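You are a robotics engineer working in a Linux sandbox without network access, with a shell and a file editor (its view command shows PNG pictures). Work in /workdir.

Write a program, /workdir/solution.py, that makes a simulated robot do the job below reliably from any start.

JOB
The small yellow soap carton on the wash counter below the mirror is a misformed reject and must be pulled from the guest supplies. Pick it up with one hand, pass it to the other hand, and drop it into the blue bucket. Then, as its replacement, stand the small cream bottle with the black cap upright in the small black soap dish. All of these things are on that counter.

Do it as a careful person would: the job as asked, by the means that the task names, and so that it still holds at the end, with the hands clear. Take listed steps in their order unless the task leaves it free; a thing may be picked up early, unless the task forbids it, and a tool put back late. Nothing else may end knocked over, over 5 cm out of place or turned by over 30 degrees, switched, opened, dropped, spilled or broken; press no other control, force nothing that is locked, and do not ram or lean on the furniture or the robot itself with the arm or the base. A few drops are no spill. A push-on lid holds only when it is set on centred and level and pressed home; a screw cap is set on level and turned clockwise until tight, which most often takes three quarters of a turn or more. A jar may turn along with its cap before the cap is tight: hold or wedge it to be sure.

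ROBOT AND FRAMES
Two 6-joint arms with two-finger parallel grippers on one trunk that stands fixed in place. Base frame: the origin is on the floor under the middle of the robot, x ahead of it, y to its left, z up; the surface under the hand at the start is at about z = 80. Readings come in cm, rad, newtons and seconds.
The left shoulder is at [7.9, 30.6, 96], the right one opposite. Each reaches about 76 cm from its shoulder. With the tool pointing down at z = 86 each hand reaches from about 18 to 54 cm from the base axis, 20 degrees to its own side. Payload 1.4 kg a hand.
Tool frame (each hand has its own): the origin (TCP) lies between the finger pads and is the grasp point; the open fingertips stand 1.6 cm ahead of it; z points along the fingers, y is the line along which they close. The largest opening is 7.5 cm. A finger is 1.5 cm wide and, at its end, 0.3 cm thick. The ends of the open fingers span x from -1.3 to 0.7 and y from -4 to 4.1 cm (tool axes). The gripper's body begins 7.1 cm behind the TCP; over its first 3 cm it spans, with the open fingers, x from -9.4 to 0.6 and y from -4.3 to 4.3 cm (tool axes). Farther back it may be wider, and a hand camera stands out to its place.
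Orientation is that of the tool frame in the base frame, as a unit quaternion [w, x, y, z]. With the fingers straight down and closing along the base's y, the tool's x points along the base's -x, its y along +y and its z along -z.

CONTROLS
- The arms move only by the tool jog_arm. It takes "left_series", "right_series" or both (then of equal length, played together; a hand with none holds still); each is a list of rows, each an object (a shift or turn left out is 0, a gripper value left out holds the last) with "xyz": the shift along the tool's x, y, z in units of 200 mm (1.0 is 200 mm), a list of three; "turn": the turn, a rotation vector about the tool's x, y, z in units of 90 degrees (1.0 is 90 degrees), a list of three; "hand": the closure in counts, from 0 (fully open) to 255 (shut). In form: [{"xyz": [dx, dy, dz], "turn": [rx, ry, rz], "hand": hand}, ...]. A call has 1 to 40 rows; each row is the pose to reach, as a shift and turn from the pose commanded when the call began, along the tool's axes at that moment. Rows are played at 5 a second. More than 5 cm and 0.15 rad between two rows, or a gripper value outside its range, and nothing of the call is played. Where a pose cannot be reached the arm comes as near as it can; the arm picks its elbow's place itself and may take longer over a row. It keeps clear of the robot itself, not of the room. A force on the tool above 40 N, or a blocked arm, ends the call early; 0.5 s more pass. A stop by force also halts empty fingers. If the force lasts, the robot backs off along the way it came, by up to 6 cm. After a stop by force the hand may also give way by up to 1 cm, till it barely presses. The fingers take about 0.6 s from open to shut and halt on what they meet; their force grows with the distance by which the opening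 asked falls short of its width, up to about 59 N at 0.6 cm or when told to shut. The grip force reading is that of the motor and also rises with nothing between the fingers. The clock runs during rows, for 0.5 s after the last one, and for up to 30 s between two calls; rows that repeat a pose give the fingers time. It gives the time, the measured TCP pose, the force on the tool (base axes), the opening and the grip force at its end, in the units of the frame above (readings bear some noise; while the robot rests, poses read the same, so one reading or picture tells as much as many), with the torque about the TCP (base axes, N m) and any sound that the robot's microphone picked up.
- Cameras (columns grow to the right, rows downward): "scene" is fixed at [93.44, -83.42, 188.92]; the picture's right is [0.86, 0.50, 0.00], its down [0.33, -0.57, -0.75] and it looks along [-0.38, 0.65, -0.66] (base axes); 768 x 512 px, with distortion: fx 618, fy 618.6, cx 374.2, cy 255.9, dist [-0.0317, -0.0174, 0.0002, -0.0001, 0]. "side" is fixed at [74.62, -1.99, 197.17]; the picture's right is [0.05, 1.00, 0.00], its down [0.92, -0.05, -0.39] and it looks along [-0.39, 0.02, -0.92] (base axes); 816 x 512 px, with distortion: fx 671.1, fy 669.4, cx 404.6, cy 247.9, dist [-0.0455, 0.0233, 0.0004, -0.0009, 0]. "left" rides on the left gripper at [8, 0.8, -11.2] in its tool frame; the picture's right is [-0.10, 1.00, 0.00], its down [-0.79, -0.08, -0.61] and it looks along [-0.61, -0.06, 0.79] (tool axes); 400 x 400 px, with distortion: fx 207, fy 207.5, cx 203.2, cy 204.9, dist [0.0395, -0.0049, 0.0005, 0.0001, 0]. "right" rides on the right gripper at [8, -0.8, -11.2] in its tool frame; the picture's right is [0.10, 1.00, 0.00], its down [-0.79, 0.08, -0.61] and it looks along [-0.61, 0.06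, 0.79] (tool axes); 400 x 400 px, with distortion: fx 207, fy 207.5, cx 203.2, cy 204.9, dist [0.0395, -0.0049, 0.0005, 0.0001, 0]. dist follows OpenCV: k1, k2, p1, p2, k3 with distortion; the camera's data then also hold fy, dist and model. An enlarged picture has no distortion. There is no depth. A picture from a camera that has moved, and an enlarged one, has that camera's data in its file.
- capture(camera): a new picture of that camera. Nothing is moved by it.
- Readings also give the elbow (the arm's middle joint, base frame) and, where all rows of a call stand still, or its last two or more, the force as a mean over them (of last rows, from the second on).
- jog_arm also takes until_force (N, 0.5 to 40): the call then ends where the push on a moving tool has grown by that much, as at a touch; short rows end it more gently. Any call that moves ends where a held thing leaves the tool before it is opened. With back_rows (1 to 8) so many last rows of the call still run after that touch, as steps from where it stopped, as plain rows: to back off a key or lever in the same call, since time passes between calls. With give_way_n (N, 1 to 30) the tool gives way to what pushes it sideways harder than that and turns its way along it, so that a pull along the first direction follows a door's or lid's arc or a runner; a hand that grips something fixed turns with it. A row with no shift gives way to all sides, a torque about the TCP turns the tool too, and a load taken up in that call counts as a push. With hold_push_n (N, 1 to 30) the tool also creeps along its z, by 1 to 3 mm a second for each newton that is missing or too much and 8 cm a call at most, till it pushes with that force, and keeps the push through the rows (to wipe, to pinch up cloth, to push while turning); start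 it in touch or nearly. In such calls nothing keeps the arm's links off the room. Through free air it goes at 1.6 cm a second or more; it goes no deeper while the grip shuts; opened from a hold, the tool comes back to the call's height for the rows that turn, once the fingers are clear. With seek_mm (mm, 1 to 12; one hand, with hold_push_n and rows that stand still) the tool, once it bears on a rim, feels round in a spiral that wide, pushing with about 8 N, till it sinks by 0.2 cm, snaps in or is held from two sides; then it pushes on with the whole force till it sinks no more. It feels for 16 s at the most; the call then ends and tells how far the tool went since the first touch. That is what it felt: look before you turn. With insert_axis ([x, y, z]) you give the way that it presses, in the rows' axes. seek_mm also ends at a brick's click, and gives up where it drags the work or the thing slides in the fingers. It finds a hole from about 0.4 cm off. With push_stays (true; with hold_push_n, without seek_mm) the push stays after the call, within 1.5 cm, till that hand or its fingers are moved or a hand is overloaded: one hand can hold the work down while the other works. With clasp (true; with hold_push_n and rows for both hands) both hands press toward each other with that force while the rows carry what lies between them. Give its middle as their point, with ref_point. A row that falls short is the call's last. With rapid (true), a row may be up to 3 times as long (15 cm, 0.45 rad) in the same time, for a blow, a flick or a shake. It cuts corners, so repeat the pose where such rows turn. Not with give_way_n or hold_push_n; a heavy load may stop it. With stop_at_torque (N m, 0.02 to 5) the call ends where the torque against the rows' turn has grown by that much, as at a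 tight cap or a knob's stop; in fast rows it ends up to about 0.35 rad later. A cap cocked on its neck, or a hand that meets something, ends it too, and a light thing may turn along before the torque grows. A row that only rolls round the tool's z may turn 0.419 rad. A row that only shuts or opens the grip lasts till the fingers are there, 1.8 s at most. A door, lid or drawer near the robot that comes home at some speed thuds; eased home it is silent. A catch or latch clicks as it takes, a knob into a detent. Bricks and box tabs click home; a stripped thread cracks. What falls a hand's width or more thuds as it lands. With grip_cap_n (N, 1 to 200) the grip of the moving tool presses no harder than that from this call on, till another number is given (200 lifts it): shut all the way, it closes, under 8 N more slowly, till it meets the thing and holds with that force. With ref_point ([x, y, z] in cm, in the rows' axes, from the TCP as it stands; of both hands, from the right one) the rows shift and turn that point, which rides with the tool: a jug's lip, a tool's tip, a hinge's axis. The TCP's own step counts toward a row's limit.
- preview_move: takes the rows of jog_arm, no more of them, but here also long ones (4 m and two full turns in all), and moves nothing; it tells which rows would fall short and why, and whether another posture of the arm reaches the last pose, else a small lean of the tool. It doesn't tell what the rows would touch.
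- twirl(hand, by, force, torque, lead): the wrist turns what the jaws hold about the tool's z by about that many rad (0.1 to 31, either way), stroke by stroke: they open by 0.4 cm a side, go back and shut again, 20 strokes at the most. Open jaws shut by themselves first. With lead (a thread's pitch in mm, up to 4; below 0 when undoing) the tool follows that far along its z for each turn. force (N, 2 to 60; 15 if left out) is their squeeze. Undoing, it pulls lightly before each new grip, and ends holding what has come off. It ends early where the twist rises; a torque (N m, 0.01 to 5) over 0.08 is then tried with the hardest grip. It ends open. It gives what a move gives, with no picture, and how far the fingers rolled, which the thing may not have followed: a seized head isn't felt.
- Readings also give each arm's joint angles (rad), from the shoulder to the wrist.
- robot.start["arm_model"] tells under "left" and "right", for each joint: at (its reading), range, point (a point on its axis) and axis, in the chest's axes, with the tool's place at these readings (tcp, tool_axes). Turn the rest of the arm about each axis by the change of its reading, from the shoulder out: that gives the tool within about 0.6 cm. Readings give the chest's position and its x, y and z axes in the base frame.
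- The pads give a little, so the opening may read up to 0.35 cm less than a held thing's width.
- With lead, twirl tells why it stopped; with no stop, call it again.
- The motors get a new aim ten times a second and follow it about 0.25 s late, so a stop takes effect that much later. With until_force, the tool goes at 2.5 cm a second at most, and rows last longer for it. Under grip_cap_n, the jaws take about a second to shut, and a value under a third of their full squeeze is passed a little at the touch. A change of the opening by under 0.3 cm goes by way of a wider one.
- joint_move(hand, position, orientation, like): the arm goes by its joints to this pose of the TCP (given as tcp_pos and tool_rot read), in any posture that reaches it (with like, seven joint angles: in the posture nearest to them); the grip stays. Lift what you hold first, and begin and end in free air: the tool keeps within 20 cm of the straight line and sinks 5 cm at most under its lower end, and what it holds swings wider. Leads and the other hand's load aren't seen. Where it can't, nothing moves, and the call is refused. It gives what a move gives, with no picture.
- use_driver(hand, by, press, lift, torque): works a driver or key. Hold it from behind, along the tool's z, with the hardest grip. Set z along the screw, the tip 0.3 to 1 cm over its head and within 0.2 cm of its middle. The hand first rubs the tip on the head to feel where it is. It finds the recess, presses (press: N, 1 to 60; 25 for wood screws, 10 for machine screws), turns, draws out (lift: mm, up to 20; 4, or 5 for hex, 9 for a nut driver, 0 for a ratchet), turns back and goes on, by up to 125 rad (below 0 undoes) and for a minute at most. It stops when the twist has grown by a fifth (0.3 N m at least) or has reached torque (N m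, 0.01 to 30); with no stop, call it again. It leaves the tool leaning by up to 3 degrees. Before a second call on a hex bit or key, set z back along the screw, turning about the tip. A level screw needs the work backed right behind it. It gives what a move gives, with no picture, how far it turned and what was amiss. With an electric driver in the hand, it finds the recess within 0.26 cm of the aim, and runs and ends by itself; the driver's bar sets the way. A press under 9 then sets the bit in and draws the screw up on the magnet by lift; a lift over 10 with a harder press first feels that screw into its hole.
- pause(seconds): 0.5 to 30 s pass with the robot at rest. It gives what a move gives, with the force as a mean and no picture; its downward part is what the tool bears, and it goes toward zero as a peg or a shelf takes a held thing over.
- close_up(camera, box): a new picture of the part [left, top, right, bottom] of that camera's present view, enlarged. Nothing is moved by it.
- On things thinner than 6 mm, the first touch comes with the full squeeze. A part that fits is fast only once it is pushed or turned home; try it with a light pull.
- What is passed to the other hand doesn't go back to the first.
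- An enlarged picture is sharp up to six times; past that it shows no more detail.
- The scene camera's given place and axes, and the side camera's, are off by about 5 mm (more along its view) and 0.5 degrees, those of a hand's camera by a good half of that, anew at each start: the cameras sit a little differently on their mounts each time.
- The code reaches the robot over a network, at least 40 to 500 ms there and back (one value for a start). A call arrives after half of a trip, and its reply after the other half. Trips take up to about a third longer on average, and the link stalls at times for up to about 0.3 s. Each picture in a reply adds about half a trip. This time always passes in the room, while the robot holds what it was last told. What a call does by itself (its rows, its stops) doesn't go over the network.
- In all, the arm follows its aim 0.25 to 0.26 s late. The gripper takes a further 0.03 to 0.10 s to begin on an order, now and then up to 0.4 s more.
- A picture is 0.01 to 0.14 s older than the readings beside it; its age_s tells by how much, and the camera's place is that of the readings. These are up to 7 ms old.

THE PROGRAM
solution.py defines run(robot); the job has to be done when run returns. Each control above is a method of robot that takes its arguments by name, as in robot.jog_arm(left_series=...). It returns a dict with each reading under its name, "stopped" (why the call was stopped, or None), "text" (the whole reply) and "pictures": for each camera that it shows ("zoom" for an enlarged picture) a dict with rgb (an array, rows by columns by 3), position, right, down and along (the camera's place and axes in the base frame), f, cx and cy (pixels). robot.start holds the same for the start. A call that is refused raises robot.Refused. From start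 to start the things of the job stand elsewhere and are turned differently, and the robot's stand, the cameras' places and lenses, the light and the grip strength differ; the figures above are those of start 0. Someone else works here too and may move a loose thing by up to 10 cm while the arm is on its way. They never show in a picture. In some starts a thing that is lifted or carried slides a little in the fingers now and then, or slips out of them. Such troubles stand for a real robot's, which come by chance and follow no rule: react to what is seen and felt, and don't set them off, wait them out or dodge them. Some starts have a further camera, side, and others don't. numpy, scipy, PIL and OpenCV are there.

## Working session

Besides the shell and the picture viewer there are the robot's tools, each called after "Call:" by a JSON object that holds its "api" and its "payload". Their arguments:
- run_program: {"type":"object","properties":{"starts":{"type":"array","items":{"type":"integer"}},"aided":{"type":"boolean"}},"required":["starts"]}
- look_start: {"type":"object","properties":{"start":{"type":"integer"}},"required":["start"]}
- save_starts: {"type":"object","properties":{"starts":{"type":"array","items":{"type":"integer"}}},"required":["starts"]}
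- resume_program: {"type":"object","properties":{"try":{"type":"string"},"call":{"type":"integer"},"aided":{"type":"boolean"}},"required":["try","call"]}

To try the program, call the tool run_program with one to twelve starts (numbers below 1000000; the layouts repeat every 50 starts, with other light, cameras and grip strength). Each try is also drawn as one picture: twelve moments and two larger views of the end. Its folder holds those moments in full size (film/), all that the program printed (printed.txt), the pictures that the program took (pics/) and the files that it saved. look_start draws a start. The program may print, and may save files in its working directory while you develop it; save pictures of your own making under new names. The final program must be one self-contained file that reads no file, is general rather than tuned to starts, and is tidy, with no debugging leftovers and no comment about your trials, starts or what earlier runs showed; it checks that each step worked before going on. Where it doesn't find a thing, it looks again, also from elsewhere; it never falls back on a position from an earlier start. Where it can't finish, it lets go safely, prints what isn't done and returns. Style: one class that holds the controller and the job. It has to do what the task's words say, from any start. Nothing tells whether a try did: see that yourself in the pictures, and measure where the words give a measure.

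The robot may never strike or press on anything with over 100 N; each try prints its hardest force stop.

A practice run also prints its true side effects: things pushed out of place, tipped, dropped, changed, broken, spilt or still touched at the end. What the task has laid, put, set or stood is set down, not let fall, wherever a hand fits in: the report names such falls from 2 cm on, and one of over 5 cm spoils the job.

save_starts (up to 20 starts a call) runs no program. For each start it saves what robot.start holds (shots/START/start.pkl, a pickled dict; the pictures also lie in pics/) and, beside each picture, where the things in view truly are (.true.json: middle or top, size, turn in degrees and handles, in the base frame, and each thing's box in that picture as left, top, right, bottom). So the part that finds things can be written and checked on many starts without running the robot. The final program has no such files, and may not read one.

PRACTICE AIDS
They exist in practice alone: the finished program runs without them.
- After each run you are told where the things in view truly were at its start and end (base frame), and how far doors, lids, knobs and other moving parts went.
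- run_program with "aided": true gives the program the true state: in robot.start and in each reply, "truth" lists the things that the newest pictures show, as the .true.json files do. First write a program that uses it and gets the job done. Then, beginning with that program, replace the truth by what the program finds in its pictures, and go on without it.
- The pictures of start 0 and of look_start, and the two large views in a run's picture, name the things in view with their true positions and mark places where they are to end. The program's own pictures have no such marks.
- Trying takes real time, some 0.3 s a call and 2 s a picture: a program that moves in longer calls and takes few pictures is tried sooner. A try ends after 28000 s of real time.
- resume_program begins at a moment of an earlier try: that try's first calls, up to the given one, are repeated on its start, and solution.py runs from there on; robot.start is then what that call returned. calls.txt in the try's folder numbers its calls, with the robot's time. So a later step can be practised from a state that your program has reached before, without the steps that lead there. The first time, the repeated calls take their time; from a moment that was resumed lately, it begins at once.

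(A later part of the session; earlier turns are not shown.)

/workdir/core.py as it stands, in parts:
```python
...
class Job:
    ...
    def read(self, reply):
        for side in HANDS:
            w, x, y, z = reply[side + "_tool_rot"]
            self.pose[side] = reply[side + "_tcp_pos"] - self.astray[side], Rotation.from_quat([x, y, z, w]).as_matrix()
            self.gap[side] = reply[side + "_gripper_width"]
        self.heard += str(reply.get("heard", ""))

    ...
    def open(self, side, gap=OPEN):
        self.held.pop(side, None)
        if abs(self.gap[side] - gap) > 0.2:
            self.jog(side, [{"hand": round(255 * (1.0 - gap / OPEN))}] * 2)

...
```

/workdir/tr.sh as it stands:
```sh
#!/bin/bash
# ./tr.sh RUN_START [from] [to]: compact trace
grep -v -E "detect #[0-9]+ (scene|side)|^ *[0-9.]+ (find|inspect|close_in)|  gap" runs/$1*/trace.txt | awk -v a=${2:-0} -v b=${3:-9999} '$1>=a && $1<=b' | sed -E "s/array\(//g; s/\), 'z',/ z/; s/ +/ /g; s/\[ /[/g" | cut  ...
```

```bash
cd /workdir && export OMP_NUM_THREADS=1 OPENBLAS_NUM_THREADS=1 && cat t_y4.py; python show.py 035_start188 17,18,20,21 crop; ./tr.sh 035_start188 70 110 | grep -E "astray|travel|grasp"| cut -c1-140
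```

```text
"""replay whole hand-over picture sequences with offered() + track, several seeds; compare with wide-search reference"""
from show import *
import os
from multiprocessing import Pool
def one(run):
    L=load('runs/'+run);P=L['pics']
    I=[i for i,p in enumerate(P) if p['cam']=='left' and 'right' in p['held'] and 'left' not in p['held'] and any(f['index']==i and f['name']=='carton' for f in L['fits'])]
    seqs=[]
    for i in I:
        if seqs and i==seqs[-1][-1]+1 and P[i]['t']-P[i-1]['t']<8: seqs[-1].append(i)
        else: seqs.append([i])
    out=[]
    for seq in seqs[-1:]:
        for seed in range(3):
            sc=[];ps=[]
            for k,i in enumerate(seq):
                j,p=job_at(L,i);j.rng=np.random.default_rng(seed*100+k)
                if k==0:
                    try: seen=j.offered('left',p['pic'])
                    except RuntimeError: sc.append(0);break
                    s=j.track('left',p['pic'],'carton',seen)[0]
                else: s,seen=j.track('left',p['pic'],'carton',seen)
                sc.append(s);ps.append(seen[0])
            R=j.pose['left'][1]
            out.append(f'{sc[0]:.2f}/{min(sc):.2f}/{sc[-1]:.2f} d{((ps[-1]-ps[0])@R)[2]:+.1f}' if ps else 'none')
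    return run,out
if __name__=='__main__':
    runs=sorted(r for r in os.listdir('runs') if any(r.startswith(a) for a in sys.argv[1].split(',')))
    with Pool(2) as pool:
        for run,out in pool.imap(one,runs): print(run,' | '.join(out))
 70.8 travel left ([19.86, 43.84, 106.94] z [0.43, 0. , -0.9 ]))
 78.9 travel right ([47.05, -12.81, 89.39] z [0.17, 0.74, -0.65]))
 84.5 travel left ([40.94, -2.95, 91.12] z [0.65, -0.74, -0.2 ]))
 93.3 astray {'left': [5.09, -1.98, -0.34]), 'right': [-0.34, -0.13, -0.41])}
```

View /workdir/v/m1.png

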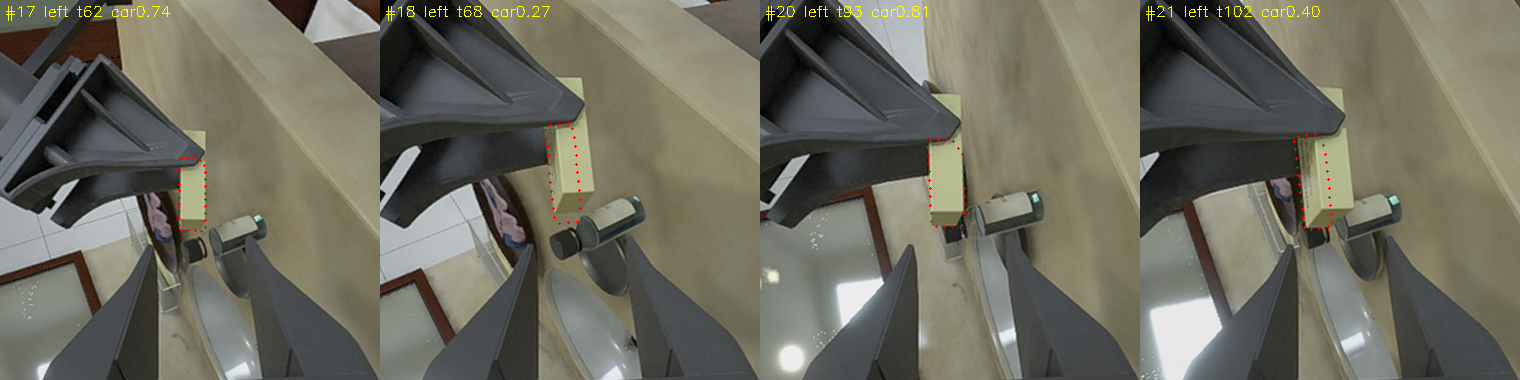

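```bash
cd /workdir && export OMP_NUM_THREADS=1 OPENBLAS_NUM_THREADS=1 && ./tr.sh 035_start188 93.4 135 | cut -c1-130 | head -32; python - <<'EOF'
import glob,re,numpy as np
A=[]
for f in sorted(glob.glob('runs/0[23]*/trace.txt')):
    L=open(f).read().splitlines();ho=False;last=None
    for k,l in enumerate(L):
        if 'hand_over' in l: ho=True
        if ho and 'astray' in l:
            a=np.array([float(x) for x in re.findall(r'-?\d+\.\d*',l.split('astray')[1])]);ho=False
            A.append((np.linalg.norm(a[:3]-a[3:]),f[5:-10],a[:3]-a[3:]))
A.sort(key=lambda a:-a[0]);print(len(A),np.percentile([a[0] for a in A],[25,50,75,90]).round(1))
for a in A[:9]: print(round(a[0],1),a[1],a[2].round(1))
D=np.array([a[2] for a in A if '188' not in a[1]]);print(D.mean(0).round(1),D.std(0).round(1))
EOF
```

```text
 99.6 move left at [40.95 -3.01 90.8 ] off [-0.08 -0.01 -0.48] 0.3 F [-0.2 0.9 -3.1]
 101.6 move left at [41.09 -2.99 91.24] off [0.06 0.01 -0.04] 0.5 F [0.8 -1.2 -1.9]
 101.6 fit #21 left carton 0.40 [47.41 -10.85 88.76] err [0.21 -0.35 -0.14] swing [-0.2 1.1 -0. ]
 105.2 move left at [44.78 -7.27 90.43] off [0.1 -0.03 0.55] 0.4 F [-4.4 3.3 2. ]
 107.2 move left at [44.72 -7.33 90.06] off [0.04 -0.09 0.18] 0.4 F [0.8 0. 2.4]
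 107.2 fit #22 left carton 0.50 [47.38 -10.58 88.69] err [0.18 -0.08 -0.21] swing [-0.6 0.6 0. ]
 109.8 move left at [44.56 -7.11 89.66] off [-0.13 -0.15 -0.14] 0.2 F [-0.7 -0.9 1.5]
 109.8 fit #23 left carton 0.56 [47.22 -10.36 88.87] err [0.02 0.14 -0.03] swing [-1.3 0.6 0. ]
 112.3 move left at [44.61 -6.74 89.9 ] off [0.06 -0.01 -0.07] 0.4 F [0. -0.9 1.1]
 112.3 fit #24 left carton 0.52 [47.2 -10.67 88.76] err [-0.1 -0.17 -0.14] swing [-1.5 0.9 -0. ]
 115.2 move left at [46.95 -9.67 89.24] off [-0.04 0.16 0.15] 0.5 F [0.3 1.7 -0.2]
 115.2 fit #25 left carton 0.52 [46.36 -10.28 88.66] err [-0.94 0.32 -0.24] swing [0.2 -0.1 0. ]
 117.8 move left at [46.16 -9.43 88.29] off [0.01 0.02 -0.69] 0.8 F [4.4 -1.4 -2.9]
 119.7 move left at [45.97 -9.37 88.83] off [-0.18 0.08 -0.15] 0.4 F [1. -0.9 -2.5]
 119.7 fit #26 left carton 0.48 [46.34 -10.24 88.98] err [-0.96 0.36 0.08] swing [1. 1.5 -0. ]
 122.3 move left at [46.28 -9.56 89.6 ] off [0.08 -0.16 0.28] 0.6 F [-4.3 1. -0.7]
 124.3 move left at [46.19 -9.39 89.54] off [-0.01 0.01 0.22] 0.5 F [-0.7 0.1 1.1]
 124.3 fit #27 left carton 0.50 [46.45 -10.23 88.63] err [-0.85 0.37 -0.27] swing [1.1 -0.7 -0. ]
 124.3 grasp left carton ([46.45, -10.22, 88.63] z [0.22, -0.35, 0.91])) 1.7
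 127.6 open right
 129.2 open right 7.5
 132.2 move right at [45.88 -17.28 93.13] off [-0.34 -0.08 -0.25] 0.8 F [-0.6 1.1 -2.7]
 132.2 drop
 132.2 travel right ([32.34, -31.87, 106.41] z [0.41, 0.15, -0.9 ]))
53 [1.  1.7 2.3 2.9]
5.7 035_start188 [ 5.4 -1.8  0.1]
5.2 034_start86 [ 2.9 -2.5  3.5]
4.8 035_start188 [ 4.5 -1.7 -0.5]
3.6 035_start136 [-1.2 -1.5  3. ]
3.2 030_start73 [-0.9 -0.6  3. ]
3.0 033_start73 [-0.8 -0.4  2.8]
2.8 034_start135 [-1.1 -0.8  2.5]
2.7 033_start85 [-1.1 -0.6  2.4]
2.7 035_start238 [ 1.7 -1.8  1.1]
[ 0.2 -0.4  0.8] [0.8 0.6 1.4]
```

```bash
cd /workdir && export OMP_NUM_THREADS=1 OPENBLAS_NUM_THREADS=1 && python show.py 035_start188 22,24,25,27 crop; cp v/m1.png v/m2.png; python show.py 034_start86 20-35 hand crop; grep -A1 "align left\|align $" runs/034_start86/trace.txt | grep astray | cut -c1-120; grep -n "fit #.* left" runs/034_start86/trace.txt | tail -12 | cut -c1-120; python - <<'EOF'
import cv2,numpy as np
a,b=cv2.imread('/workdir/v/m2.png'),cv2.imread('/workdir/v/m1.png');w=max(a.shape[1],b.shape[1])
cv2.imwrite('/workdir/v/m1.png',np.vstack([np.pad(x,((0,0),(0,w-x.shape[1]),(0,0))) for x in (a,b)]))
EOF
```

```text
109:  95.4   fit #24 left carton 0.79 [ 53.28 -17.28  93.47] err [ 2.48 -2.48  3.57] swing [-5.7  0.5 -0. ]
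110:  95.4   fit #24 left carton 0.76 [ 52.73 -17.14  93.22] err [ 1.93 -2.34  3.32] swing [-0.6 -0.6 -0. ]
111:  95.4   fit #24 left carton 0.76 [ 52.73 -17.14  93.22] err [ 1.93 -2.34  3.32] swing [-0.7 -0.7 -0. ]
117: 103.6   fit #25 left carton 0.68 [ 48.53 -13.58  88.78] err [-2.27  1.12 -1.12] swing [ 0.9 -3.7 -0. ]
121: 109.4   fit #26 left carton 0.79 [ 48.08 -13.94  89.19] err [-2.72  0.76 -0.71] swing [-1.2  2.3 -0. ]
123: 111.5   fit #27 left carton 0.78 [ 47.72 -13.82  88.97] err [-3.08  0.88 -0.93] swing [-0.7  0.1  0. ]
126: 116.2   fit #28 left carton 0.82 [ 46.79 -13.1   88.5 ] err [-4.01  1.6  -1.5 ] swing [-0.8 -1.8 -0. ]
130: 121.9   fit #29 left carton 0.81 [ 46.68 -13.29  88.8 ] err [-4.12  1.41 -1.2 ] swing [-0.9 -0.4  0. ]
133: 126.0   fit #30 left carton 0.84 [ 46.74 -12.81  88.58] err [-4.06  1.89 -1.42] swing [-0.5  0.3 -0. ]
135: 128.1   fit #31 left carton 0.81 [ 46.67 -12.7   88.66] err [-4.13  2.   -1.34] swing [-1.   0.8  0. ]
146: 143.6   fit #32 left carton 0.69 [ 46.05 -12.55  88.44] err [-4.75  2.05 -1.46] swing [-0.8  0.1 -0.2]
147: 143.6   fit #32 left carton 0.71 [ 45.94 -12.52  88.39] err [-4.86  2.08 -1.51] swing [-0.6  0.5 -0.5]
```

View /workdir/v/m1.png

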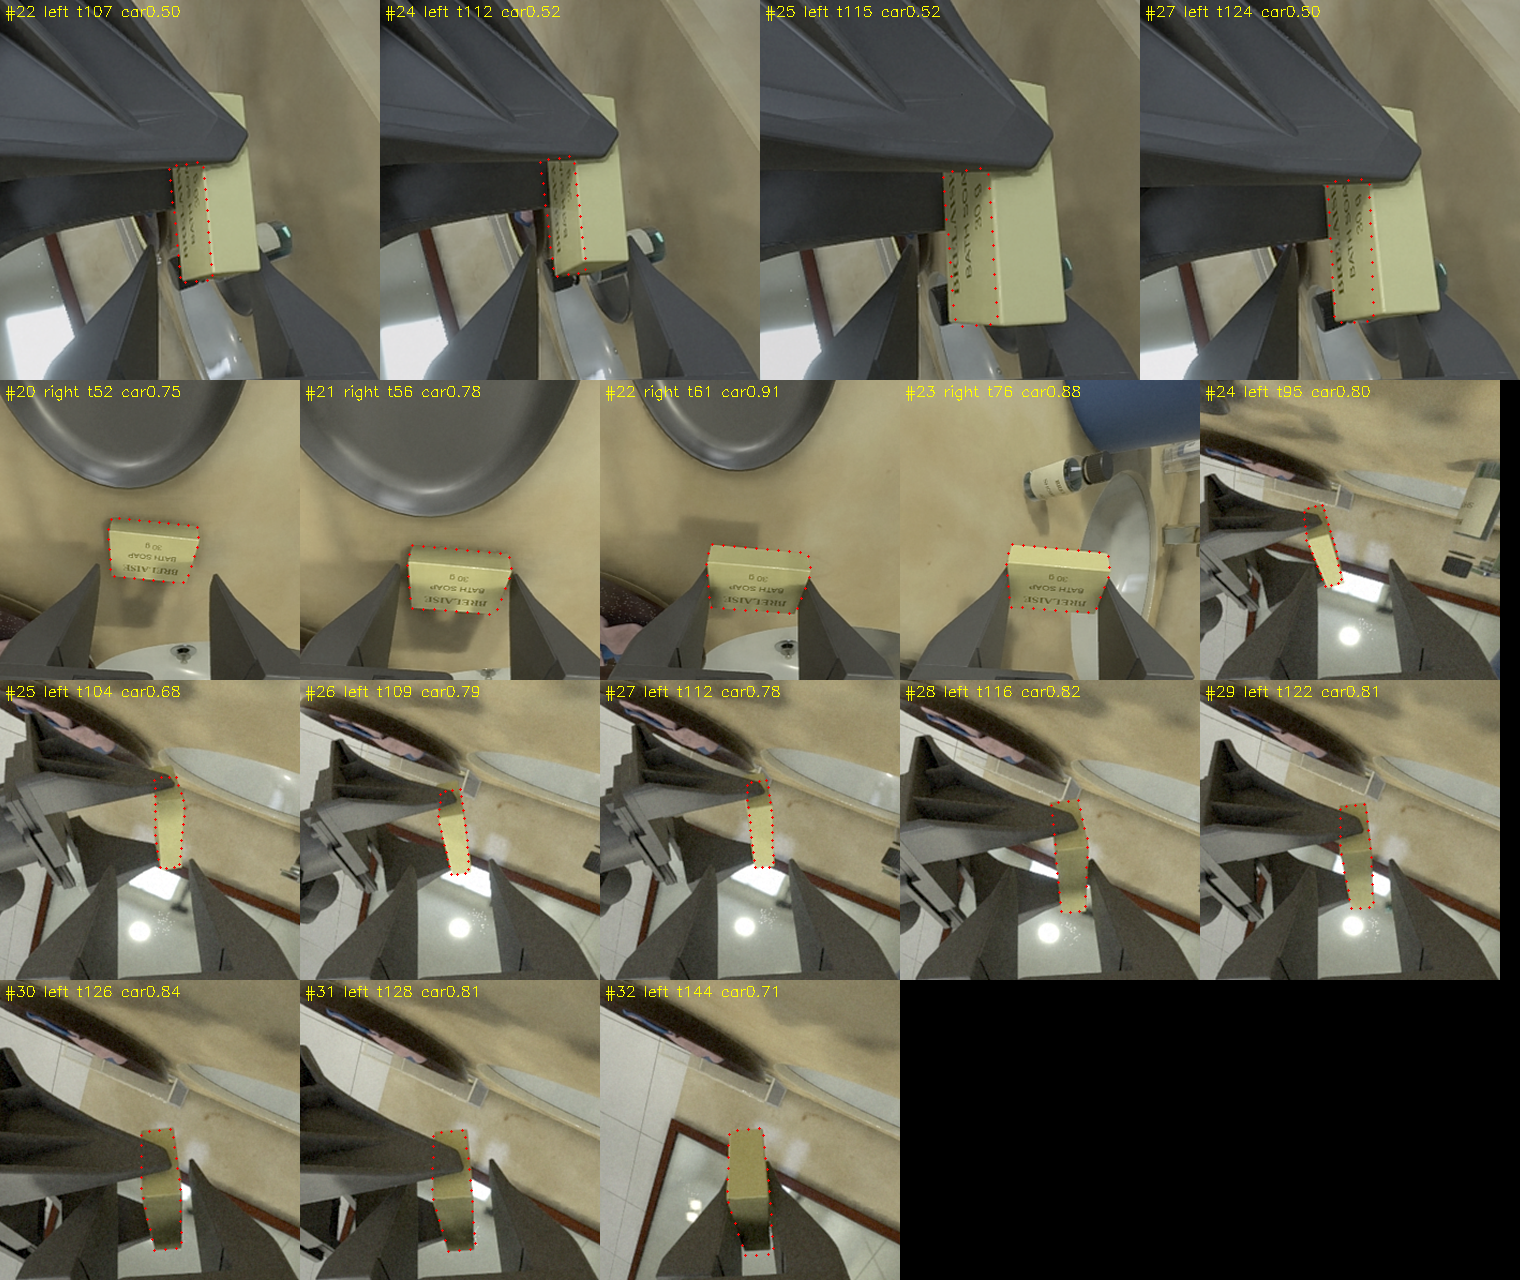

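```bash
cd /workdir && cat v/mm.txt | tail -30; ps aux | grep mock2 | head
```

```text
agent    11665  0.0  0.0   4320  2640 ?        S    22:10   0:00 grep mock2
```

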